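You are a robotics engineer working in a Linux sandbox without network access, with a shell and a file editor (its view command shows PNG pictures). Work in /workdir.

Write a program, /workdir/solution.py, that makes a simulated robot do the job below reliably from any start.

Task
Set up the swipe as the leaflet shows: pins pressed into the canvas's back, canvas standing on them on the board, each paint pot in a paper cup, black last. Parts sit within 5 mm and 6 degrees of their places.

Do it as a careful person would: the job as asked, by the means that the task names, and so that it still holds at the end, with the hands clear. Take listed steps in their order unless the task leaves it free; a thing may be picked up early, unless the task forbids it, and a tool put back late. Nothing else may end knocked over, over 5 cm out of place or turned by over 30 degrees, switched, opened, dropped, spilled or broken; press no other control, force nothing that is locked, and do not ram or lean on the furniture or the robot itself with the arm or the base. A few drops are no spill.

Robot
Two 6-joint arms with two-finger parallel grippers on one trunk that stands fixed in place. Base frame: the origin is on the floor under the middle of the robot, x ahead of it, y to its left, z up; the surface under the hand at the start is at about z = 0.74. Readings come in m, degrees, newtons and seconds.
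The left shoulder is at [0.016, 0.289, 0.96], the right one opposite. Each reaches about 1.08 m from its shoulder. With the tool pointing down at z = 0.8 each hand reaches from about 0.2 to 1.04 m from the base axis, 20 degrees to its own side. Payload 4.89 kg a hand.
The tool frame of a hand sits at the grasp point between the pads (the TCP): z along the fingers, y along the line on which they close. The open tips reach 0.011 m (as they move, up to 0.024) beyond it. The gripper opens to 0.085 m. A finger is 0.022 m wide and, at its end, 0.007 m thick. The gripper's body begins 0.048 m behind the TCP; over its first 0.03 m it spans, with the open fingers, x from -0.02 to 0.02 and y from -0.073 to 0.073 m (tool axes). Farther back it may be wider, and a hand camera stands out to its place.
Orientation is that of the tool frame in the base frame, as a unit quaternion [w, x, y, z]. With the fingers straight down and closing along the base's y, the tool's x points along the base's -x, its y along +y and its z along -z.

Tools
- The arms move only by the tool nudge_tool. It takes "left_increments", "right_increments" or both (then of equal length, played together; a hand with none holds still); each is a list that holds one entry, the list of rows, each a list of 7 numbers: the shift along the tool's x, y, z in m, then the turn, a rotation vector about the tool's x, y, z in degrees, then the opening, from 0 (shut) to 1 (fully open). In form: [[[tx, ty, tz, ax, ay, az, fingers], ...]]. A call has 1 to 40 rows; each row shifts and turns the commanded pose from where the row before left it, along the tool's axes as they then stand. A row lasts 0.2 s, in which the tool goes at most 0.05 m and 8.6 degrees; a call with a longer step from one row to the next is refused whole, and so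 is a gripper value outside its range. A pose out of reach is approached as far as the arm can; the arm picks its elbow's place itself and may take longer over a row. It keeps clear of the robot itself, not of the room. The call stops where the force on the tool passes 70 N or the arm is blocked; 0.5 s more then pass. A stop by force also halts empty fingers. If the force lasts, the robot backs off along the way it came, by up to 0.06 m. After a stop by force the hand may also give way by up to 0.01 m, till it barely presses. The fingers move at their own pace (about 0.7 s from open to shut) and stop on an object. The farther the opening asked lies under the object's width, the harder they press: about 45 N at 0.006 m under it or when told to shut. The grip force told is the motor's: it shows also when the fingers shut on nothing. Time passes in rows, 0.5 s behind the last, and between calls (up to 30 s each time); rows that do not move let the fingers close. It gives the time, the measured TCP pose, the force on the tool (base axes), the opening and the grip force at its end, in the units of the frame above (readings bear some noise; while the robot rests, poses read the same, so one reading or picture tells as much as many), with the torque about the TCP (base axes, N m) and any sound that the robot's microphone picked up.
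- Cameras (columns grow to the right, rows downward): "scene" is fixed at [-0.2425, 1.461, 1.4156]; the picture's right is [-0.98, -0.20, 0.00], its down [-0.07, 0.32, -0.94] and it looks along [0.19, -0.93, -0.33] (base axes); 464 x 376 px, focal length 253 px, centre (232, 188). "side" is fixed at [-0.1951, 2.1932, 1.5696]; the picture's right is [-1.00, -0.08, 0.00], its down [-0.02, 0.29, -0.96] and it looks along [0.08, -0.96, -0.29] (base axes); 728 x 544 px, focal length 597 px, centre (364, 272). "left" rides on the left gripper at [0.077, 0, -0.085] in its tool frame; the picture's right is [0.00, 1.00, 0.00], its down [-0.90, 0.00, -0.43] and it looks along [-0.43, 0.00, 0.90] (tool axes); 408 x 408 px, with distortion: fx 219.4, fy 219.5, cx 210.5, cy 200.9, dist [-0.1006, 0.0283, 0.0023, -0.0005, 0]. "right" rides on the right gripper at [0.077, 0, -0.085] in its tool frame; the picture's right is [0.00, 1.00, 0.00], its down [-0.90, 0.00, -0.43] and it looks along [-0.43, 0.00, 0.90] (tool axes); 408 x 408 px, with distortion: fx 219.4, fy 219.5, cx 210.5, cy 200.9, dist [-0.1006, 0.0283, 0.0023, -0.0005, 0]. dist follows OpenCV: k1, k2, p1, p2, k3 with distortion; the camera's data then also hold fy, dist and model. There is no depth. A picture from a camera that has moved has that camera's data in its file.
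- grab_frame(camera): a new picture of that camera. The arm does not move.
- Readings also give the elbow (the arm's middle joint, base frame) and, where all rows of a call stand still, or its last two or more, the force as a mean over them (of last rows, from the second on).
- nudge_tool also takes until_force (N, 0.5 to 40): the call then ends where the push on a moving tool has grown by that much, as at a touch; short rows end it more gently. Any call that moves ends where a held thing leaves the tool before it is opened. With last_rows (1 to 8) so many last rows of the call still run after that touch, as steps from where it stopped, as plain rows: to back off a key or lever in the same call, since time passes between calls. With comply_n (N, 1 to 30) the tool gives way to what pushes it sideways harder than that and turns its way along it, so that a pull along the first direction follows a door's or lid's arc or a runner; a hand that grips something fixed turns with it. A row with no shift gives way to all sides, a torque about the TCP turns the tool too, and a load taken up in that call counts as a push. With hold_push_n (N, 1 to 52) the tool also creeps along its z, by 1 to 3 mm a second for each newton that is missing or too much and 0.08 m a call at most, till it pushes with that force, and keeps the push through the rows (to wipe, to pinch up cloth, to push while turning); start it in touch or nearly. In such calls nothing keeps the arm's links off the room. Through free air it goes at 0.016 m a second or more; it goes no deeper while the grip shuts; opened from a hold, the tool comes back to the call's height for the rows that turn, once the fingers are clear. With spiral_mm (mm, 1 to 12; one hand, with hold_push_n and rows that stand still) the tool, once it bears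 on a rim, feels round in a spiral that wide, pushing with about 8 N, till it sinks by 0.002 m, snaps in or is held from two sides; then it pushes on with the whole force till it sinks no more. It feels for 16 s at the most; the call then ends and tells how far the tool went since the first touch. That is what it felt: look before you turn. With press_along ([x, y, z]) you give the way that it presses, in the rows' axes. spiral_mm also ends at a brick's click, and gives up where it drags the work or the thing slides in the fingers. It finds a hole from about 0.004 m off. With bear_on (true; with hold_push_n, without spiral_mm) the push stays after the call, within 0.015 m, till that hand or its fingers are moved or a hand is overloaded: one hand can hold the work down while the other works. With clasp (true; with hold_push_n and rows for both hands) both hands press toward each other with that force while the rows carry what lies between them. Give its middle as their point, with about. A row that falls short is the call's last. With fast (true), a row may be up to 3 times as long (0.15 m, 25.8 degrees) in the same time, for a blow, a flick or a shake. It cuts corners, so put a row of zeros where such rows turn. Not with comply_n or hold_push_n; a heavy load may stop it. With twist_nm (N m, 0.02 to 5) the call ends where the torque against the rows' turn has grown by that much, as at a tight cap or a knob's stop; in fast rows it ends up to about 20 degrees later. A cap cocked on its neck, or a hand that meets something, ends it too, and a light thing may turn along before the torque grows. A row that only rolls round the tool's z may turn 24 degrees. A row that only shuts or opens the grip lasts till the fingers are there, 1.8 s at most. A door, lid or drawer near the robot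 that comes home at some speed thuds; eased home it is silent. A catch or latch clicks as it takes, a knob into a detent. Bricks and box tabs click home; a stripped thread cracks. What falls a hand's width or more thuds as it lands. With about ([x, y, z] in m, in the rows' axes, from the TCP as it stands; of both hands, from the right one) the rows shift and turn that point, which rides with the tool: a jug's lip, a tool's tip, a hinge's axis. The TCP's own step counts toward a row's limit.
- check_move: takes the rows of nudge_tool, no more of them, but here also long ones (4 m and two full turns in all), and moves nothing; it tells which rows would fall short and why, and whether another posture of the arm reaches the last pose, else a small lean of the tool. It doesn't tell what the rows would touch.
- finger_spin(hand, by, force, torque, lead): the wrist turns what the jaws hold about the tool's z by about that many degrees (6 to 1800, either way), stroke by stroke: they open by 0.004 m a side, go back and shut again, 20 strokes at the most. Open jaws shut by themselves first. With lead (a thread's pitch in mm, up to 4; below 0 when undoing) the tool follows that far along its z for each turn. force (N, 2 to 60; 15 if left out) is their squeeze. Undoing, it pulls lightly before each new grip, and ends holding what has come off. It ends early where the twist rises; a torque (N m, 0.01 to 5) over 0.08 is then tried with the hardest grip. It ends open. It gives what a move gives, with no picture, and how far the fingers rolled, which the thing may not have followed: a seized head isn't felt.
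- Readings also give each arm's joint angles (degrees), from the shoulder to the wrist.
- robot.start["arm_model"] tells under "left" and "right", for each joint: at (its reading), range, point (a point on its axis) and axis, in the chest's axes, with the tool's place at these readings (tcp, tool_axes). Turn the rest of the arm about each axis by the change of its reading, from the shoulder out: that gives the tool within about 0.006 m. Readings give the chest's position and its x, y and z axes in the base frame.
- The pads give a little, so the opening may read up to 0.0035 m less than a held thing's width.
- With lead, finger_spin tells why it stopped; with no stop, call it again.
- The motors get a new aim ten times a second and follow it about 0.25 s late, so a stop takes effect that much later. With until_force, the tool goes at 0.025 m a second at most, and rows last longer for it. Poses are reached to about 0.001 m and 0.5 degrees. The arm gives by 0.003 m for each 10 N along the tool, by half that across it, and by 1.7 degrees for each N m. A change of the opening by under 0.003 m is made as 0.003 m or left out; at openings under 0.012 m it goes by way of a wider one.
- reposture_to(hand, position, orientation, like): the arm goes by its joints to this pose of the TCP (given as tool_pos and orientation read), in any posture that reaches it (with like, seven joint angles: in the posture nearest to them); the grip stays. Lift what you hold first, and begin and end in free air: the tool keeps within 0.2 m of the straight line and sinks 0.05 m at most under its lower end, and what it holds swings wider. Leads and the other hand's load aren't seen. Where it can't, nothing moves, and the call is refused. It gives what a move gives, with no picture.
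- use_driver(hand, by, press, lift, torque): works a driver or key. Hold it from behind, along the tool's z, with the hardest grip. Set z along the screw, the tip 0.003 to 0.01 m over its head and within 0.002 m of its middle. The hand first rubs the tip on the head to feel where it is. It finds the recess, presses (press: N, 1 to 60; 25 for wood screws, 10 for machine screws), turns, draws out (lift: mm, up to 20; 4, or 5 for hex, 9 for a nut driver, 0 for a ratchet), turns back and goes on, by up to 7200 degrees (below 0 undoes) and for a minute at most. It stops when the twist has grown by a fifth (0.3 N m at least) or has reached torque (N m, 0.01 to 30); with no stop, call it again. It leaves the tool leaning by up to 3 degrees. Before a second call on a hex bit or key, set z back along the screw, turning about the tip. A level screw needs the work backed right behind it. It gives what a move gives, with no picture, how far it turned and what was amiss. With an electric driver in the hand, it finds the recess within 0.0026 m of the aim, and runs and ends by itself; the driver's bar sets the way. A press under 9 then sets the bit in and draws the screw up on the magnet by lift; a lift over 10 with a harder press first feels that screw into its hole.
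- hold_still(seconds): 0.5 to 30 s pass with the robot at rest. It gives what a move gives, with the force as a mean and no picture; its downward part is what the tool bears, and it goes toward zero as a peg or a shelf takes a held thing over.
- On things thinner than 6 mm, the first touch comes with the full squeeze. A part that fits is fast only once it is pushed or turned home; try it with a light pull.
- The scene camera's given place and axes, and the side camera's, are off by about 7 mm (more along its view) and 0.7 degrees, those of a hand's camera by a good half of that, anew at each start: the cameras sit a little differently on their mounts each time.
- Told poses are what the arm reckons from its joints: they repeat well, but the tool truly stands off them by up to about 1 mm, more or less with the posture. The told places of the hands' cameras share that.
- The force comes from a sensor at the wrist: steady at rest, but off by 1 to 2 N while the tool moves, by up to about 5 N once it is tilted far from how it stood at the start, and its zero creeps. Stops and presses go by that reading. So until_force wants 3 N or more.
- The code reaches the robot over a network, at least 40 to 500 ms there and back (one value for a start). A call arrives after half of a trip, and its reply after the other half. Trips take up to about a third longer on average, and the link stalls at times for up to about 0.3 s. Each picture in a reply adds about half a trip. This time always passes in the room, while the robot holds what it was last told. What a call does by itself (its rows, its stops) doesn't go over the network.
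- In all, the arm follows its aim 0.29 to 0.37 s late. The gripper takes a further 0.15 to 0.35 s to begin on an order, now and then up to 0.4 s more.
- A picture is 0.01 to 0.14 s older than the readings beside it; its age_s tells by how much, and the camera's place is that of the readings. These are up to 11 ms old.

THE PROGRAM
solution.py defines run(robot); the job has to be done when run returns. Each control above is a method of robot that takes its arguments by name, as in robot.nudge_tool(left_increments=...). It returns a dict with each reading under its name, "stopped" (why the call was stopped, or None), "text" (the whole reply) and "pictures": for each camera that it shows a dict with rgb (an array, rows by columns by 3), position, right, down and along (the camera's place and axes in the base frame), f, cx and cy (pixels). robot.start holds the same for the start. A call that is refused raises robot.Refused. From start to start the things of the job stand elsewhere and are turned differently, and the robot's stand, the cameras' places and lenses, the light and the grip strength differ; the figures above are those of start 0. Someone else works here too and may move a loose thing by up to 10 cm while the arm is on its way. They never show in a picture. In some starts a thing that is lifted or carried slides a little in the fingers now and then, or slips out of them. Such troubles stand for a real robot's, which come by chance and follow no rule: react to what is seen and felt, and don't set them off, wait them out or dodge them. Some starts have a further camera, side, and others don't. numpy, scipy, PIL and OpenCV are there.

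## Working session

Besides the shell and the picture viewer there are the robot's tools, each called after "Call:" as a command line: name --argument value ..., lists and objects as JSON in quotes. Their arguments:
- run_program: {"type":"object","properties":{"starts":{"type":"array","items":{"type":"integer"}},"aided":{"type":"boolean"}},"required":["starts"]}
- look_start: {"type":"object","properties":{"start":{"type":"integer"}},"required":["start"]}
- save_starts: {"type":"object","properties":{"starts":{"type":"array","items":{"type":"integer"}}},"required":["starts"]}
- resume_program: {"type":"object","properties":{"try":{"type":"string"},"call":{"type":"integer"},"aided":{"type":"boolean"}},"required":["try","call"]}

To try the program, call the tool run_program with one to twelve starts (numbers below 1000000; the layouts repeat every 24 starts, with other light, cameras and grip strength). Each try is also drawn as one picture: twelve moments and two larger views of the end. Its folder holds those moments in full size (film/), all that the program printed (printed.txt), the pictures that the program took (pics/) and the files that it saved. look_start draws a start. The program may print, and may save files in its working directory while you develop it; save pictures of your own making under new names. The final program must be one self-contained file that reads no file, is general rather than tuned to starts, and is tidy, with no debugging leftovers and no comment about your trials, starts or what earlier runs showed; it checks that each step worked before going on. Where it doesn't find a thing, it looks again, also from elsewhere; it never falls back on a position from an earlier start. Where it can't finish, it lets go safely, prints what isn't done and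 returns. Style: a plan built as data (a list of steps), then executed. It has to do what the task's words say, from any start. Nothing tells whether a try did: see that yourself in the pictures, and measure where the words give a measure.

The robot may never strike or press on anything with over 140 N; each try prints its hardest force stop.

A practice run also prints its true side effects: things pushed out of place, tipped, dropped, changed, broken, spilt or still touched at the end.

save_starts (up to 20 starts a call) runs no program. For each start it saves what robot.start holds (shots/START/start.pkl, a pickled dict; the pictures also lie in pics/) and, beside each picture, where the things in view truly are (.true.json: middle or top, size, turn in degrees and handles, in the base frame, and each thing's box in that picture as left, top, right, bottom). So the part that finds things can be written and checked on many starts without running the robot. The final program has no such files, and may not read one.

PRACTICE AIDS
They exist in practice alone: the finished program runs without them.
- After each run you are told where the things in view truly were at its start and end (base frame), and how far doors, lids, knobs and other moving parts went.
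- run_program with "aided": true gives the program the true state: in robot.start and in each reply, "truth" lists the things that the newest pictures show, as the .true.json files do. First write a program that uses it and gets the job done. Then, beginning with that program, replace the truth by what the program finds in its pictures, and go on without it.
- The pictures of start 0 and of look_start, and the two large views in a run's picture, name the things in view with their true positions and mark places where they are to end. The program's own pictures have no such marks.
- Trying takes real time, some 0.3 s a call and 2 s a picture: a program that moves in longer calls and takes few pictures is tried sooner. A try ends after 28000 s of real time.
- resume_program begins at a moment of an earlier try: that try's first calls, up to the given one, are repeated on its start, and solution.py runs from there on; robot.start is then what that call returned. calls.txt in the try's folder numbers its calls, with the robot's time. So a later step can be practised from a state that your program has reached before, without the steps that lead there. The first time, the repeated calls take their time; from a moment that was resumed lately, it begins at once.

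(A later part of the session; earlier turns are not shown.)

```bash
cd /workdir && cat src/e_scene.py src/f_planner.py
```

```text
# ---------------------------------------------------------------- what is known of the table

def clearance(points, prisms):
    """Distances of points from the nearest prism; a prism is x, y, yaw, two half sizes, a rounding and its top."""
    x, y = points[..., 0, None] - prisms[:, 0], points[..., 1, None] - prisms[:, 1]
    cos, sin = heading(prisms[:, 2]).T[:2]
    along, across = np.abs(x * cos + y * sin) - prisms[:, 3], np.abs(y * cos - x * sin) - prisms[:, 4]
    beside = np.hypot(np.maximum(along, 0), np.maximum(across, 0)) + np.minimum(np.maximum(along, across), 0) - prisms[:, 5]
    above = points[..., 2, None] - prisms[:, 6]
    return np.where(np.minimum(beside, above) > 0, np.hypot(beside, above), np.maximum(beside, above)).min(-1, initial=1.0)


def slab(frame, centre, half, top):
    return [*placed(frame, centre), frame[2], *half, 0.0, top]


class Scene:
    """The frames of the board, the block and the canvas (lying on its face, or standing on its pins), and the small things.

    A hole or a well is "empty", holds a "pin", a "cup" or a "pot" in a cup, or is "unknown" till it has been seen."""

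    def __init__(self):
        self.board = self.block = self.lying = self.standing = None
        self.holes, self.wells = ["unknown"] * len(HOLES), ["unknown"] * len(WELLS)
        self.loose, self.misses = [], []

    def without(self, thing):
        other = copy.copy(self)
        other.loose = [loose for loose in self.loose if loose is not thing]
        return other

    def note_miss(self, thing):
        """Notes that a thing could not be had, so that others are tried before it."""
        self.misses.append(Grasp(None, None, thing.middle, np.zeros((3, 3)), 0))

    def home(self, kind, k):
        """A pin, cup or pot as it is to sit in its place number k."""
        frame, pattern = (self.lying, HOLES) if kind == "pin" else (self.board, WELLS)
        return Thing(kind, at_height(placed(frame, pattern[k]), SEATED[kind]), -UP, LEAFLET_ORDER[k] if kind == "pot" else "")

    def prisms(self):
        rows, things = [], list(self.loose)
        if self.board is not None:
            rows += [slab(self.board, [0, 0.045], [0.175, 0.1035], BOARD_TOP), slab(self.board, WELLS[2], [0.175, 0.035], RACK_TOP)]
            things += [self.home("cup" if state == "cup" else "pot", k) for k, state in enumerate(self.wells) if state != "empty"]
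        if self.block is not None:
            rows.append(slab(self.block, [0, 0], BLOCK_BOX[:2], BLOCK_TOP))
        if self.standing is not None:
            rows.append(slab(self.standing, [0, 0], CANVAS_HALF, CANVAS_FACE))
        if self.lying is not None:
            for way in np.vstack([np.eye(2), -np.eye(2)]):
                bar = np.where(way, CANVAS_BAR / 2, CANVAS_HALF)
                rows.append(slab(self.lying, way * (CANVAS_HALF - bar), bar, CANVAS_BACK))
            things += [self.home("pin", k) for k, state in enumerate(self.holes) if state != "empty"]
        for thing in things:
            length, radius = OUTLINES[thing.kind].max(0)
            top = max(thing.at[2], thing.at[2] + length * thing.axis[2]) + radius * np.hypot(*thing.axis[:2])
            rows.append([*thing.middle[:2], bearing(thing.axis), np.hypot(*thing.axis[:2]) * length / 2, 0, radius, top])
        return np.array(rows).reshape(-1, 7)

    def ground(self, point):
        """The height of the table, or of the flat thing on it, at a point."""
        return max([TABLE] + [prism[6] for prism in self.prisms() if not prism[5] and clearance(at_height(point, TABLE), prism[None]) < 0])

    def stock(self, kind, colour=""):
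        return [thing for thing in self.loose if (thing.kind, thing.colour) == (kind, colour)]

    def wanted(self, kind, colour=""):
        """How many loose things of a kind and colour there can still be."""
        if kind == "pin":
            return len(HOLES) - self.holes.count("pin")
        return sum(state in ("empty", "unknown") if kind == "cup" else state != "pot" and colour == own
                   for state, own in zip(self.wells, LEAFLET_ORDER))

    def missing(self, kind):
        """Whether a loose thing of a kind is yet to be found."""
        return any(len(self.stock(kind, colour)) < self.wanted(kind, colour) for colour in (LEAFLET_ORDER if kind == "pot" else [""]))

    def in_sight(self, view, thing):
        """How surely a picture ought to show a thing, from 0 to 1."""
        if view.grain(thing.at) > 0.0022 or not view.shows(thing.rings()).all():
            return 0.0
        ray = thing.at + unit(view.eye - thing.at) * np.linspace(0.01, 0.15, 15)[:, None]
        return 1.0 if clearance(ray, self.prisms()).min() > 0.005 else 0.35

    def merge(self, view, kind, found, around, reach):
        """Takes in what a picture shows of one kind; things fade that it should have shown, and go if they are doubtful and too many."""
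        unseen = [thing for thing in self.loose if thing.kind == kind
                  and all(apart(thing.middle, new.middle) > 1.4 * OUTLINES[kind][0, 1] for new in found)]
        self.loose = [thing for thing in self.loose if thing.kind != kind] + found
        for thing in unseen:
            thing.score -= 0.4 * self.in_sight(view, thing) * (apart(thing.at, around) < reach)
        self.loose += [thing for thing in unseen if thing.score > 0]
        for colour in {thing.colour for thing in self.loose if thing.kind == kind}:
            for thing in sorted(self.stock(kind, colour), key=lambda thing: -thing.score)[self.wanted(kind, colour):]:
                if thing.score < (0.7 if thing.lying and kind != "pin" else 0.45):
                    self.loose.remove(thing)

    def note_canvas_and_pins(self, view, around, reach):
        """Takes in the loose pins, and the canvas if it is seen lying on its face; gives those pins and whether it is."""
        readings = see_pins(view, self.ground)
        frame = see_canvas(view, [seated for _, seated in readings if seated.score > 0.65], around, reach) if reach else None
        if frame is not None:
            last = 0 if self.lying is None else self.lying[2]
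            self.lying, self.standing = np.array([*frame[:2], last + wrap(frame[2] - last, 180)]), None
        for k, hole in enumerate([] if self.lying is None else at_height(placed(self.lying, HOLES), CANVAS_BACK)):
            there = [reading for reading in readings if reading[1].score > 0.6 and apart(reading[1].at, hole) < 0.004]
            readings = [reading for reading in readings if reading not in there]
            if frame is not None and (there or see_hole(view, hole, 0.003) is not None):
                self.holes[k] = "pin" if there else "empty"
        pins = [pin for pin, _ in readings if pin.score > 0.62 and within_reach(pin.at)]
        self.merge(view, "pin", pins, around, np.inf)
        return pins, frame is not None

    def note_block(self, view, around, reach):
        if self.block is not None:
            if not view.shows(at_height(placed(self.block, CORNERS * BLOCK_BOX[:2]), BLOCK_TOP)).all():
                return
            frame, share = fit_slab(view, BLOCK_BOX, self.block, BLOCK_TOP, 0.004)
            if share > 0.55:
                self.block = frame
                return
        prisms = self.prisms()
        frame = see_slab(view, "warm", BLOCK_BOX, BLOCK_TOP, around, reach, prisms[np.isin(prisms[:, 6], (BOARD_TOP, CANVAS_BACK))])
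        if frame is not None:
            self.block = frame

    def note_rack(self, view):
        """Takes in what the wells hold; gives the numbers of those that the picture shows plainly."""
        wells, states = placed(self.board, WELLS), {}
        empty = [Thing("empty", mark[:3], -UP) for mark in find_marks(view, "well", WELL_EDGE, wells[2], 0.16, 0.55)]
        for thing in empty + see_cups(view, SEATED["cup"], wells[2], 0.16) + see_pots(view, SEATED["pot"], wells[2], 0.16):
            k = int(apart(wells, thing.at).argmin())
            if apart(wells[k], thing.at) < 0.0045:
                stray = self.wells[k] == "cup" and thing.colour not in ("", LEAFLET_ORDER[k])
                states[k] = "cup" if stray else thing.kind
                if stray:
                    self.loose = [other for other in self.loose if other.colour != thing.colour] + [thing]
        note("   rack", states)
        for k, state in states.items():
            self.wells[k] = state
        return list(states)

    def note_cups_and_pots(self, view, around, reach, fallen=()):
        """Takes in the loose cups and pots, and gives them; the kinds named as fallen are looked for on their sides and on flat things too."""
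        racked = [self.home(state, k) for k, state in enumerate(self.wells) if state in SEATED]
        vacant = [well for well, state in zip(placed(self.board, WELLS), self.wells) if state not in SEATED and apart(well, around) < reach]
        others = [at_height(well, z) for well in placed(self.board, WELLS) for z in (WELL_EDGE, SEATED["cup"], SEATED["pot"])]
        found = []
        for kind, see in (("pot", see_pots), ("cup", see_cups)):
            for z in (TABLE, BOARD_TOP, CANVAS_FACE) if kind in fallen else (TABLE,):
                taken = view.pixels(others + [thing.at for thing in found])
                found += [thing for thing in see(view, z + OUTLINES[kind][-1, 0], around, reach)
                          if self.ground(thing.at) == z and apart(taken, view.pixels(thing.at)).min() * view.grain(thing.at) > 0.01]
        cues = Cues(view, found + racked)
        for kind in ("pot", "cup"):
            if kind in fallen:
                found += see_fallen(cues, kind, self.ground, around, min(reach, 0.25), vacant)
            else:
                fits = [cues.settle(thing) for thing in self.loose if thing.kind == kind and thing.lying]
                found += [fit for fit in fits if fit.score > FALLEN_SCORE[kind]]
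            self.merge(view, kind, [thing for thing in found if thing.kind == kind], around, reach)
        return found

    def confirm_board(self, view):
        """Whether a picture shows the board where it is thought to be; its frame is brought up to date."""
        points, marks = board_points(self.board), {}
        for k, (point, state) in enumerate(zip(points, ["spot"] * len(HOLES) + self.wells)):
            if state in ("cup", "pot"):
                top = at_height(point, SEATED[state])
                ring = fit_ring(view, "pale", top, LID_DISC, 1) if state == "pot" else fit_ring(view, "light", top, CUP_RIM, 0, 0.003)
                if ring and ring[2] > 0.6 and apart(ring[0], top) < 0.0035:
                    marks[k] = point
            else:
                mark = (fit_spot if state == "spot" else fit_well)(view, point)
                if mark is not None and apart(mark, point) < 0.003:
                    marks[k] = mark
        if len(marks) > 1:
            self.board = fit_frame(BOARD_MARKS[[*marks] * 2 + [*range(len(points))]], [*marks.values()] * 2 + [*points])
        note("   board marks", list(marks), self.board)
        return len(marks) > 1

# ---------------------------------------------------------------- choosing grasps

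@dataclass
class Style:
    """A way to hold a thing: where along its axis, how deep the tips go, the gaps (open, asked, expected), its cost,
    the yaws off square and the greatest lean."""
    station: float
    depth: float
    opening: float
    closing: float
    width: float
    cost: float = 0.0
    skews: tuple = (0,)
    lean: float = 55.0


# Ways to hold a thing by its top, by its kind and by whether it lies on its side.
STYLES = {
    ("pin", True): [Style(0.003, 0.0088, 0.038, 0.012, 0.0195), Style(0.003, 0.0088, 0.027, 0.012, 0.0195, 1.0)],
    ("pin", False): [Style(0.003, 0.0088, 0.038, 0.012, 0.0195)],
    ("cup", True): [Style(0.002, 0.018, 0.07, 0.0497, 0.049), Style(0.002, 0.009, 0.062, 0.0497, 0.049, 1.5)],
    ("cup", False): [Style(0.001, 0.019, 0.07, 0.0497, 0.049), Style(0.001, 0.019, 0.062, 0.0497, 0.049, 1.0)],
    ("pot", True): [Style(0.004, 0.018, 0.076, 0.05, 0.057), Style(0.004, 0.011, 0.066, 0.05, 0.057, 1.5)],
    ("pot", False): [Style(0.004, 0.013, 0.074, 0.05, 0.057), Style(0.004, 0.013, 0.066, 0.05, 0.057, 1.0)],
}
# Ways to take a fallen thing that is out of reach or hemmed in, good only for laying it down elsewhere.
RESCUES = {
    "pin": [Style(0.015, 0.008, 0.036, 0.01, 0.02, 1.5, (-20, 0, 20)),
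            Style(0.025, 0.008, 0.04, 0.016, 0.025, 2.0, (-15, 0, 15)),
            Style(0.017, 0.008, 0.05, 0.01, 0.03, 2.5, (-55, -40, 40, 55)),
            Style(0.022, 0.008, 0.055, 0.024, 0.044, 2.5, (70, 80, 90, 100, 110))],
    "cup": [Style(0.005, 0.016, 0.072, 0.0497, 0.049, 2.0, (-15, 15)),
            Style(0.003, -0.008, 0.062, 0.046, 0.046, 4.0, lean=10)],
    "pot": [Style(0.045, 0.012, 0.06, 0.03, 0.045, 2.0, (-25, 0, 25)),
            Style(0.038, 0.008, FULL_GAP, 0.068, 0.076, 3.5, (90,)),
            Style(0.004, -0.006, 0.068, 0.048, 0.055, 4.0, lean=10)],
}
LEANS = np.arange(-55.0, 56, 5)
# The leans for taking a pin so that it can be pressed in, by whether it lies on its side.
PRESSING_LEANS = {True: (-55.0, -50.0), False: (35.0, 40.0, 45.0)}
BLOCK_FORCE = 40


@dataclass(eq=False)
class Grasp:
    hand: Hand
    style: Style
    at: np.ndarray
    axes: np.ndarray
    cost: float


def pose_costs(prisms, hand, places, axes, gap, rise):
    """How awkward tool poses are, by the room that the joints and the fingers have; endless where there is none."""
    room = np.minimum(ease(hand.side, places, axes), ease(hand.side, places + UP * rise, axes))
    costs, able = np.full(len(places), np.inf), room > 1
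    if able.any():
        points = places[able, None] + hand_points(gap) @ axes[able].transpose(0, 2, 1)
        near = prisms[apart(prisms, places[0]) < 0.3 + prisms[:, 3]]
        low = points[..., 2] < near[:, 6].max(initial=TABLE) + 0.03
        free = np.full(low.shape, 0.03)
        free[low] = np.minimum(clearance(points[low], near), 0.03)
        free = np.where(points[..., 2].min(1) > TABLE + 0.0008, free.min(1), 0)
        costs[able] = np.where(free > 0.001, 0.01 / np.maximum(free, 0.001) + 10 / room[able], np.inf)
    return costs


def grip_place(thing, style, axes):
    """Where the TCP belongs for tool axes, so that the pads meet the thing at the style's station and depth."""
    sine, cosine = -axes[..., 2, 0], -axes[..., 2, 2]
    x = 0.0063 * sine
    z = tip_reach(style.width) - (style.depth - (0.011 - np.abs(x)) * np.abs(sine)) / cosine
    return thing.at + thing.axis * style.station - axes[..., 0] * x[..., None] - axes[..., 2] * z[..., None]


def grasps(scene, hands, thing, styles, leans=LEANS):
    """For each hand, style and lean the best grasp of a thing, the least awkward first; those like one that has missed it cost more."""
    found, prisms = [], scene.without(thing).prisms()
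    for hand, style, lean in itertools.product(hands, styles, leans):
        if abs(lean) > style.lean:
            continue
        turns = [bearing(thing.axis) + half + np.array(style.skews) for half in (0, 180)] if thing.lying else [np.arange(0.0, 360, 10)]
        for yaws in turns:
            axes = facing(yaws, lean)
            places = grip_place(thing, style, axes)
            costs = pose_costs(prisms, hand, places, axes, style.opening, RISES[thing.kind]) + style.cost + (lean / 40) ** 2
            costs += 1.5 * (thing.at[1] * MIRROR[hand.side][1] < -0.1)
            for miss in scene.misses:
                costs += (1 + 2 * (miss.style is style)) * (apart(places, miss.at) < 0.03) * (np.abs(axes[..., 1] @ miss.axes[:, 1]) > 0.9)
            best = costs.argmin()
            if np.isfinite(costs[best]):
                found.append(Grasp(hand, style, places[best], axes[best], costs[best]))
    return sorted(found, key=lambda grasp: grasp.cost)


def placings(scene, grasp, thing, goal):
    """The tool poses, all round, that bring a thing held in this grasp to a goal, with their costs and the thing's axes there."""
    axis = goal.axis
    if goal.lying:
        along = thing.axis if thing.lying else thing.axis[2] * grasp.axes[:, 2]
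        axis = heading(bearing(along), np.degrees(np.arcsin(goal.axis[2])))
    turns = rot("z", np.arange(0.0, 360, 10)) @ turn_onto(thing.axis, axis)
    places, axes = goal.middle + turns @ (grasp.at - thing.middle), turns @ grasp.axes
    gap = max(grasp.style.width, 2 * OUTLINES[thing.kind][0, 1]) + 0.01
    costs = pose_costs(scene.without(thing).prisms(), grasp.hand, places, axes, gap, RISES[thing.kind])
    return places, axes, costs + (max(angle_between(axes[0, :, 2], -UP) - 50, 0) / 8) ** 2, turns @ thing.axis


def direct_grasp(scene, hands, thing, goal):
    """The best grasp that takes a thing to its goal in one go, or None; its cost includes that of the placing."""
    best, pin = None, thing.kind == "pin"
    for grasp in grasps(scene, hands, thing, STYLES[thing.kind, thing.lying], PRESSING_LEANS[thing.lying] if pin else LEANS):
        if best and grasp.cost >= best.cost:
            break
        if grasp.axes[:, 2] @ thing.axis > (0.6 if pin else 0.5):
            grasp.cost += placings(scene, grasp, thing, goal)[2].min()
            if grasp.cost < (best.cost if best else np.inf):
                best = grasp
    return best


def drawing(scene, pin, grasp, helper):
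    """For a pin that stands in the block: the grasp turned so that it leaves room for another hand, the pose in which that hand's
    shut fingers hold the block down, and the pull that this withstands; None if the hands can't do it."""
    turns = rot("z", np.arange(0.0, 360, 10))
    grips, grip_axes = pin.at + turns @ (grasp.at - pin.at), turns @ grasp.axes
    grip_costs = pose_costs(scene.without(pin).prisms(), grasp.hand, grips, grip_axes, grasp.style.opening, RISES["pin"])
    along = (pin.at - scene.block)[:2] @ heading(scene.block[2])[:2]
    yaws, leans, spans = lattice(np.arange(0, 360, 15), (-45, 38), (0.06, 0.07, 0.08)).T
    axes, pulls = facing(yaws, leans), np.minimum(0.85 * BLOCK_FORCE * (1 - spans / (abs(along) + BLOCK_BOX[0])), 15)
    places = at_height(placed(scene.block, np.outer(along - np.copysign(spans, along), [1, 0])), BLOCK_TOP)
    places -= np.copysign(0.011, leans)[:, None] * axes[..., 0] + tip_reach(0) * axes[..., 2]
    costs = pose_costs(scene.prisms(), helper, places + UP * 0.008, axes, 0, RISES["pin"]) - pulls / 2
    taking, holding = hand_points(grasp.style.opening), hand_points(0)
    best, plan = np.inf, None
    for j, k in itertools.product(np.flatnonzero(np.isfinite(grip_costs)), np.flatnonzero(np.isfinite(costs))):
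        room = cdist((grips[j] + taking @ grip_axes[j].T)[:, :2], (places[k] + holding @ axes[k].T)[:, :2]).min()
        if room > 0.02 and grip_costs[j] + costs[k] + 0.1 / room < best:
            best = grip_costs[j] + costs[k] + 0.1 / room
            plan = replace(grasp, at=grips[j], axes=grip_axes[j]), places[k], axes[k], pulls[k]
    return plan


def free_spots(scene, thing, toward, shunned=None):
    """Free places on the table around the board, the handiest first."""
    spots = at_height(placed(scene.board, lattice(np.arange(-0.48, 0.49, 0.03), np.arange(-0.11, 0.2, 0.03))), TABLE)
    room = clearance(spots, scene.without(thing).prisms())
    if shunned is not None:
        room = np.minimum(room, apart(spots, shunned) - 0.06)
    costs = apart(spots, thing.at) + apart(spots, toward) + 10 * np.maximum(0.09 - room, 0)
    return spots[[k for k in np.argsort(costs) if room[k] > OUTLINES[thing.kind][-1, 0] / 2 + 0.015]][:75:3]


def leavings(scene, grasp, thing, spot):
    """The ways to leave a held thing at a spot on the table, as (cost, the thing there): standing if it can be, else on its side."""
    (height, slope), length = LYING[thing.kind], OUTLINES[thing.kind][-1, 0]
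    if thing.kind != "pin" and grasp.style not in RESCUES[thing.kind] and grasp.axes[:, 2] @ thing.axis > 0.5:
        standing = Thing(thing.kind, spot + UP * length, -UP, thing.colour)
        cost = placings(scene, grasp, thing, standing)[2].min()
        return [(cost, standing)] if np.isfinite(cost) else []
    middle = spot + UP * (height if thing.lying else height + 0.004)
    _, _, costs, ways = placings(scene, grasp, thing, centred(thing.kind, middle, heading(0, slope)))
    return [(costs[k], centred(thing.kind, middle, ways[k], thing.colour)) for k in np.flatnonzero(np.isfinite(costs))[::3]]


def way_station(scene, hands, thing, goal, onward=True):
    """Cost, grasp of a thing and the thing left in a free place, or None; from there it goes onward to a goal in one go, or is out of its way."""
    leans = LEANS[np.abs(LEANS) >= 35] if thing.kind == "pin" and not thing.lying else LEANS
    options = grasps(scene, hands, thing, STYLES[thing.kind, thing.lying] + RESCUES[thing.kind] * int(not thing.upright), leans)
    spots = free_spots(scene, thing, goal.at) if onward else free_spots(scene, thing, thing.at, goal.at)
    plans = []
    for grasp, spot in itertools.product(options[:8], spots):
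        for cost, left in leavings(scene, grasp, thing, spot):
            cost += getattr(direct_grasp(scene.without(thing), hands, left, goal), "cost", np.inf) if onward else 0
            if np.isfinite(cost):
                plans.append((grasp.cost + cost, grasp, left))
        if len(plans) >= 3:
            break
    return min(plans, key=lambda plan: plan[0], default=None)
```

```bash
cd /workdir && sed -n 1,400p src/g_steps.py
```

```text
# ---------------------------------------------------------------- the work

RESTS = {"left": np.array([0.5, 0.55, 1.05]), "right": np.array([0.5, -0.55, 1.05])}
# Where the cameras search: points of the table, with the hand's yaw and lean.
VANTAGES = [(0.78, 0.15, 0, 6), (0.8, 0.38, 0, 6), (0.98, 0.3, 0, 20), (0.98, 0.0, 0, 20), (0.72, 0.3, 0, -6), (0.72, 0.0, 0, -6),
            (0.85, 0.5, -60, 10), (0.85, 0.2, 60, 10), (0.85, 0.2, -70, 10)]
NEAR_VIEWS = [(-50, 0), (60, 0), (0, -8), (-100, 0)]
TUNING_VIEWS = [(0.3, 0, 0), (0.3, 85, -5), (0.3, -85, -5), (0.28, 0, 28)]
HOVER, PIN_FORCE = 0.04, 26
HANDOVER = np.array([0.745, 0.0, TABLE + 0.125])
TURNOVER = np.array([0.7, 0.0, TABLE + 0.25])
CANVAS_TILT, CANVAS_BITE = 6.0, 0.02


class Job:
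    def __init__(self, robot):
        self.left, self.right = self.hands = Hand(robot, "left"), Hand(robot, "right")
        self.scene = Scene()
        self.tuned = []
        self.holder = self.held = self.grasp = None
        self.lost, self.wary = [], False
        self.vantages, self.angles = itertools.cycle(VANTAGES), itertools.cycle(NEAR_VIEWS)
        self.fast, self.canvas_grip = [False] * len(HOLES), {}
        self.slid = self.canvas_placed = self.reviewed = False

    # ------------------------------------------------------------ getting about

    def rest(self, hand):
        if np.linalg.norm(hand.at - RESTS[hand.side]) > 0.02:
            hand.travel(RESTS[hand.side], facing(0), OVERHEAD)

    def other(self, hand):
        return self.right if hand is self.left else self.left

    def use(self, hand):
        """Gives a hand the table to itself."""
        self.rest(self.other(hand))
        return hand

    def hand_near(self, point):
        """The hand to look at a point with: the one that is out already, unless the point lies far on the other side."""
        out = max(self.hands, key=lambda hand: np.linalg.norm(hand.at - RESTS[hand.side]))
        return self.use(self.holder or (out if point[1] * MIRROR[out.side][1] > -0.2 else self.other(out)))

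    def move_over(self, hand, at, axes):
        """Travels to a pose, just high enough to pass over all that stands near the way."""
        prisms = self.scene.prisms()
        way = at_height(np.linspace(hand.at, at, 12), TABLE)
        tops = [prism[6] for prism in prisms if clearance(way, prism[None]).min() < 0.16]
        upright = self.held is not None and self.held.kind != "pin" and self.in_hand().upright
        hand.travel(at, axes, max([TABLE + 0.02, *tops]) + 0.018, upright)

    def overlook(self, hand, target, distance, yaw=0.0, lean=0.0):
        if not len(hand.load):
            hand.opening = FULL_GAP
        return hand.peer(at_height(target, TABLE), distance, yaw, lean)

    def search(self, hand, take_in, found):
        """Looks where something was lost, then over a hand's side of the table from one place after the other, till all is found."""
        side = MIRROR[hand.side][1]
        while self.lost:
            around = self.lost.pop()
            for distance, yaw in ((0.34, 0), (0.42, 50 * side)):
                if not found():
                    take_in(self.overlook(self.hand_near(around), around, distance, yaw, 4), around)
        for x, y, yaw, lean in VANTAGES:
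            if not found():
                x, y, yaw, lean = next(self.vantages) if self.wary else (x, y, yaw, lean)
                around = np.array([x, self.scene.board[1] / 2 + side * (y + 0.1 * (side < 0))])
                take_in(self.overlook(self.use(hand), around, 0.42, side * yaw, lean), around)

    def take_in_left(self, view, around):
        self.scene.note_canvas_and_pins(view, around, 0.36)
        self.scene.note_block(view, around, 0.36)

    def take_in_right(self, view, around):
        scene = self.scene
        scene.note_cups_and_pots(view, around, 0.36)
        if self.wary and (scene.missing("cup") or scene.missing("pot")):
            scene.note_rack(view)
            scene.note_cups_and_pots(view, around, 0.36, list(filter(scene.missing, ("cup", "pot"))))

    def inspect(self, thing):
        """A thing as a near look shows it, with its neighbours brought up to date; where a grasp has missed, the look is from a new side."""
        hand, scene = self.hand_near(thing.at), self.scene
        missed = any(apart(miss.at, thing.middle) < 0.05 for miss in scene.misses)
        for yaw, lean in (next(self.angles) if missed else (0, 4), next(self.angles)):
            view = self.overlook(hand, thing.middle, 0.22 + thing.at[2] - TABLE, yaw * MIRROR[hand.side][1], lean)
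            if thing.kind == "pin":
                found = scene.note_canvas_and_pins(view, thing.at, 0)[0]
                scene.note_block(view, thing.at, 0.2)
            else:
                fallen = thing.lying or scene.ground(thing.at) > TABLE
                found = scene.note_cups_and_pots(view, thing.middle, 0.14, [thing.kind] * int(fallen))
                if scene.ground(thing.at) == RACK_TOP and thing.upright and scene.note_rack(view):
                    found = scene.stock(thing.kind, thing.colour)
            alike = [new for new in found if new in scene.stock(thing.kind, thing.colour) and apart(new.middle, thing.middle) < 0.03]
            if alike:
                return min(alike, key=lambda new: apart(new.middle, thing.middle))
        scene.loose = scene.without(thing).loose
        scene.note_miss(thing)
        self.lost.append(thing.middle)
        raise Trouble(f"the {thing.kind} is no longer where it was")

    # ------------------------------------------------------------ getting ready

    def tune_camera(self, hand):
        """Finds the board, and from several views of it how the hand's camera sits on its mount."""
        scene = self.scene
        self.use(hand)
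        for y in (0.0, 0.3, -0.3):
            if scene.board is None:
                seen = see_board(self.overlook(hand, [0.82, y], 0.45, 0, 6), [0.82, y], 0.4)
                scene.board = seen and seen[0]
        if scene.board is None:
            raise Trouble("the board is not found")
        sightings = []
        for distance, yaw, lean in TUNING_VIEWS:
            middle = placed(scene.board, [0, 0.04])
            view = self.overlook(hand, middle, distance, yaw, lean)
            seen = see_board(view, middle, 0.24)
            if seen:
                scene.board = seen[0]
                sightings.append((view, seen[1]))
        if len(sightings) < 3:
            scene.board = None
            raise Trouble("the board was seen too seldom")
        mount, frame, error = tune_mount(sightings, scene.board)
        note("   mount", hand.side, mount, frame, error)
        if error > 0.6:
            raise Trouble("the views of the board disagree")
        hand.mount[:], scene.board = mount, frame
        scene.note_rack(sightings[0][0])
        self.tuned.append(hand)

    def find_board(self, hand):
        """Looks for the board again; what is on it goes along."""
        scene = self.scene
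        for yaw, lean in ((0, 6), (40, 15), (-40, 15)):
            middle = placed(scene.board, [0, 0.07])
            view = self.overlook(hand, middle, 0.4, yaw, lean)
            if scene.confirm_board(view):
                return
            filled = see_pots(view, SEATED["pot"], middle, 0.3) + see_cups(view, SEATED["cup"], middle, 0.3)
            seen = see_board(view, middle, 0.3, filled)
            if seen:
                scene.board = seen[0]
                if scene.standing is not None:
                    scene.standing = scene.board.copy()
                return
        raise Trouble("the board is not found")

    # ------------------------------------------------------------ small things

    def in_hand(self):
        """The held thing in the base frame."""
        at, axes = self.holder.measured()
        return Thing(self.held.kind, at + axes @ self.held.at, axes @ self.held.axis, self.held.colour, self.held.score)

    def grasp_now(self):
        return Grasp(self.holder, self.grasp.style, *self.holder.measured(), 0.0)

    def hold(self, thing):
        at, axes = self.holder.measured()
        self.held = Thing(thing.kind, (thing.at - at) @ axes, thing.axis @ axes, thing.colour, thing.score)
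        self.holder.load = self.held.rings().reshape(-1, 3)

    def gripping(self):
        """Whether the fingers' readings speak for a thing between them; a cup is too soft to tell."""
        hand, style = self.holder, self.grasp.style
        return self.held.kind == "cup" or hand.gap > min(style.closing + 0.001, style.width - 0.004) and hand.squeeze > 5

    def forget_held(self):
        self.holder.load = np.zeros((0, 3))
        self.holder = self.held = None

    def check_hold(self):
        """Sees how the held thing sits in the fingers now, and gives the picture."""
        hand, thing = self.holder, self.in_hand()
        view = hand.look()
        seen = see_held(view, thing)
        note("   tight", (seen.at - thing.at) @ view.tool_axes * 1000, round(seen.score, 2), round(seen.evidence, 2), hand.gap, hand.squeeze)
        if not self.gripping() or thing.kind == "cup" and seen.evidence < 0.27 and hand.squeeze < 0.4:
            truth_note(view, thing, None)
            self.forget_held()
            self.lost.append(thing.middle)
            raise Trouble(f"the {thing.kind} has slipped out")
        truth_note(view, thing, seen)
        self.slid = seen.score < 0.45
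        if seen.score > 0.55:
            self.hold(seen)
        return view

    def carry(self, at, axes):
        """Takes the held thing to a pose of the tool, and gives the picture from there."""
        for _ in range(3):
            try:
                self.move_over(self.holder, at, axes)
                view = self.check_hold()
                self.scene.misses = [miss for miss in self.scene.misses if miss is not self.grasp]
                return view
            except Slip:
                self.check_hold()
        raise Trouble(f"the {self.held.kind} doesn't stay in the fingers")

    def hover(self, thing, grasp):
        """Brings the open fingers over a thing; gives the thing as a last look shows it and the height to grip it at."""
        hand = self.use(grasp.hand)
        self.scene.misses.append(grasp)
        hand.opening = grasp.style.opening
        self.move_over(hand, grasp.at + UP * HOVER, grasp.axes)
        exact = thing.refit(hand.look(), leeway([0.002, 0.002, 0], [0, 0, 5]), 0.004)
        note("   hover", thing.kind, (exact.at - thing.at) * 1000, angle_between(exact.axis, thing.axis), round(exact.score, 2), round(exact.evidence, 2))
        if exact.score < 0.35 or exact.evidence < 0.25:
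            raise Trouble(f"the {thing.kind} is no longer where it was")
        turn = turn_onto(thing.axis, exact.axis)
        at = exact.at + turn @ (grasp.at - thing.at)
        hand.arrive(at + UP * HOVER, turn @ grasp.axes, 0.001)
        return exact, at[2]

    def grip(self, thing, z, grasp):
        """Goes down to a height and shuts the fingers on a thing."""
        hand, style = grasp.hand, grasp.style
        if not hand.sink_to(z):
            raise Trouble(f"the fingers met something on their way to the {thing.kind}")
        hand.fingers(style.closing)
        across = hand.measured()[1][:, 1]
        if thing.lying and abs(across @ thing.axis) < 0.5:
            thing = centred(thing.kind, thing.middle, unit(thing.axis - across * (across @ thing.axis)), thing.colour)
        self.holder, self.grasp = hand, grasp
        self.hold(thing)
        if not self.gripping():
            self.forget_held()
            hand.fingers(style.opening)
            raise Trouble(f"the fingers missed the {thing.kind}")

    def pick(self, thing, grasp):
        scene = self.scene
        in_block = thing.kind == "pin" and thing.upright and scene.ground(thing.at) == BLOCK_TOP
        if plan := in_block and drawing(scene, thing, grasp, self.other(grasp.hand)):
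            self.draw_pin(thing, *plan)
        else:
            self.grip(*self.hover(thing, grasp), grasp)
        scene.loose.remove(thing)

    def placing(self, goal):
        """The tool pose that brings the held thing to a goal."""
        hand = self.holder
        places, axes, costs, ways = placings(self.scene, self.grasp_now(), self.in_hand(), goal)
        costs += np.abs(wrap(np.arange(len(costs)) * 10.0)) / (50 if apart(hand.at, goal.at) < 0.06 else 400)
        costs += 5 * np.maximum(1 - ways @ goal.axis, 0) ** 0.5
        if not np.isfinite(costs.min()):
            raise Trouble(f"there is no room to put the {goal.kind} down")
        return places[costs.argmin()], axes[costs.argmin()]

    def let_go(self):
        """Opens the fingers and lifts them clear."""
        hand = self.holder
        hand.fingers(min(max(hand.gap, 2 * OUTLINES[self.held.kind][0, 1]) + 0.011, FULL_GAP))
        self.forget_held()
        hand.shift(UP * HOVER, 0.012)

    def lay_down(self, goal):
        """Leaves the held thing on the table."""
        hand = self.holder
        at, axes = self.placing(goal)
        self.carry(at + UP * 0.025, axes)
        at, axes = self.placing(goal)
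        hand.arrive(at + UP * 0.02, axes, 0.002)
        hand.feel(UP * (at[2] - hand.measured()[0][2] - (0.002 if goal.kind == "cup" else 0.008)), 4, 0.003)
        left = self.in_hand()
        self.scene.loose.append(centred(goal.kind, at_height(left.middle, goal.middle[2]), goal.axis, left.colour))
        self.let_go()
        return self.scene.loose[-1]

    def make_room(self, place, reach, things):
        """Takes one of some loose things that is near another, or near a goal, to a free spot."""
        near = [other for other in things if other is not place and apart(other.middle, place.middle) < reach]
        for other in sorted(near, key=lambda other: apart(other.middle, place.middle)):
            if way_station(self.scene, self.hands, other, place, onward=False):
                other = self.inspect(other)
                station = way_station(self.scene, self.hands, other, place, onward=False)
                if station:
                    note("   room", other.kind, other.colour, other.at, station[2].at)
                    self.pick(other, station[1])
                    return self.lay_down(station[2])
        return None

    def fetch(self, goal):
        """Picks up a thing for a goal so that it can go there, moving it or its neighbours to a better place first if it has to."""
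        scene = self.scene
        self.make_room(goal, 0.045, [thing for thing in scene.loose if scene.ground(thing.middle) > TABLE])
        if not scene.stock(goal.kind, goal.colour):
            raise Trouble(f"no {goal.kind} for it is found")
        thing = min(scene.stock(goal.kind, goal.colour),
                    key=lambda thing: getattr(direct_grasp(scene, self.hands, thing, goal), "cost", 20) - 5 * thing.score
                    + 3 * sum(apart(miss.at, thing.middle) < 0.05 for miss in scene.misses))
        for _ in range(5):
            thing = self.inspect(thing)
            grasp = direct_grasp(scene, self.hands, thing, goal)
            station = way_station(scene, self.hands, thing, goal) if grasp is None or grasp.cost > 9 else None
            note("   plan", thing.kind, thing.colour, thing.at, thing.axis, round(thing.score, 2))
            note("     ", grasp and (grasp.hand.side, grasp.style.opening, round(grasp.cost, 1), round(angle_between(grasp.axes[:, 2], -UP))),
                 station and (round(station[0], 1), station[1].hand.side, station[1].style.skews, round(angle_between(station[1].axes[:, 2], -UP)), station[2].at, station[2].axis))
            if grasp and not (station and station[0] < grasp.cost):
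                return self.pick(thing, grasp)
            if station:
                self.pick(thing, station[1])
                thing = self.lay_down(station[2])
            elif not self.make_room(thing, 0.11, scene.loose):
                scene.note_miss(thing)
                raise Trouble(f"there is no way to take the {thing.kind}")
        raise Trouble(f"the {thing.kind} doesn't come to lie right")

    # ------------------------------------------------------------ pins

    def look_at_holes(self, hand=None):
        """Looks at the canvas that lies on its face till it is plain what its holes hold."""
        scene = self.scene
        if scene.lying is None:
            return
        hand, found = hand or self.hand_near(scene.lying), False
        for distance, yaw, lean in ((0.32, -75, 0), (0.4, 0, 4), (0.4, 70, 0), (0.5, -50, 0)):
            view = self.overlook(hand, scene.lying, distance, yaw, lean)
            if scene.note_canvas_and_pins(view, scene.lying, 0.3)[1]:
                scene.note_block(view, scene.lying, 0.25)
                found = True
                note("   holes", scene.lying, scene.holes, [(pin.at[:2], round(pin.score, 2)) for pin in scene.loose])
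                if "unknown" not in scene.holes:
                    return
        if not found:
            scene.lying = None
            raise Trouble("the canvas is no longer where it was")

    @contextmanager
    def block_held(self, hand, at, axes):
        """Meanwhile, the shut fingers of a hand hold the block down."""
        hand.opening = 0.0
        self.move_over(hand, at + UP * 0.02 - axes[:, 2] * 0.05, axes)
        hand.go(at + UP * 0.015)
        hand.arrive(at + UP * 0.015, axes, 0.001)
        try:
            if not hand.feel(-UP * 0.02, 4):
                raise Trouble("the block is no longer where it was")
            hand.press(BLOCK_FORCE, 8, bear_on=True)
            yield
        finally:
            hand.play([(hand.at + UP * 0.06, axes)], 0.01)
            hand.at, hand.axes = hand.measured()
            hand.shift(-axes[:, 2] * 0.05)
            self.rest(hand)

    def draw_pin(self, pin, grasp, at, axes, force):
        """Pulls a pin out of the block, which the other hand holds down in the given pose."""
        exact, z = self.hover(pin, grasp)
        note("   draw", bearing(grasp.axes[:, 2]), at, bearing(axes[:, 2]), force)
        with self.block_held(self.other(grasp.hand), at, axes):
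            self.grip(exact, z, grasp)
            if not grasp.hand.pull(force, PIN_LENGTH - PIN_BODY + 0.002):
                self.let_go()
                raise Trouble("the pin doesn't come out of the block")

    def press_pin(self):
        scene = self.scene
        self.search(self.left, self.take_in_left, lambda: scene.lying is not None and scene.block is not None
                    and sum(pin.score > 0.75 * self.wary for pin in scene.stock("pin")) >= scene.holes.count("empty"))
        if scene.lying is None:
            raise Trouble("the canvas is not found")
        if "unknown" in scene.holes:
            return
        k = max((k for k, state in enumerate(scene.holes) if state == "empty"), key=lambda k: apart(scene.home("pin", k).at, SHOULDER))
        self.fetch(scene.home("pin", k))
        hand, (at, axes) = self.holder, self.aim_pin(k)
        hand.arrive(at + UP * 0.003, axes)
        snapped = hand.press(PIN_FORCE, spiral_mm=5)
        depth, scene.holes[k] = at[2] - hand.at[2], "unknown"
        note("   pressed", snapped, (hand.at - at) * 1000, hand.reply["time_s"], hand.reply["stopped"])
        if not snapped and (depth < PIN_LENGTH - PIN_BODY or apart(hand.at, at) > 0.004):
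            hand.shift(UP * (max(depth, 0) + 0.012), 0.005)
            raise Trouble("the pin doesn't go in")
        self.fast[k] = snapped
        self.let_go()

    def push_pin_home(self):
        """Presses with the tips of the shut fingers on a pin that stands in its hole and has not snapped in."""
        scene, k = self.scene, self.fast.index(False)
        self.look_at_holes()
        hand, head = self.use(self.left), scene.home("pin", k).at
        axes = facing(*lattice(np.arange(0, 360, 15), np.arange(0, 21, 5)).T)
        places = head - axes[:, :, 2] * tip_reach(0)
        costs = pose_costs(scene.prisms(), hand, places + UP * 0.005, axes, 0, HOVER) + 50 * (1 + axes[:, 2, 2])
        at, axes = places[costs.argmin()], axes[costs.argmin()]
        hand.opening = 0.0
        self.move_over(hand, at + UP * 0.025, axes)
        hand.arrive(at + UP * 0.02, axes, 0.001)
        touched = hand.feel(-UP * 0.025, 4, 0.003)
        note("   touched", touched, (hand.measured()[0] - at) * 1000)
        snapped = touched and hand.press(PIN_FORCE + 4, 10)
        note("   pushed", snapped, (hand.measured()[0] - at) * 1000, hand.reply["text"][-200:])
```

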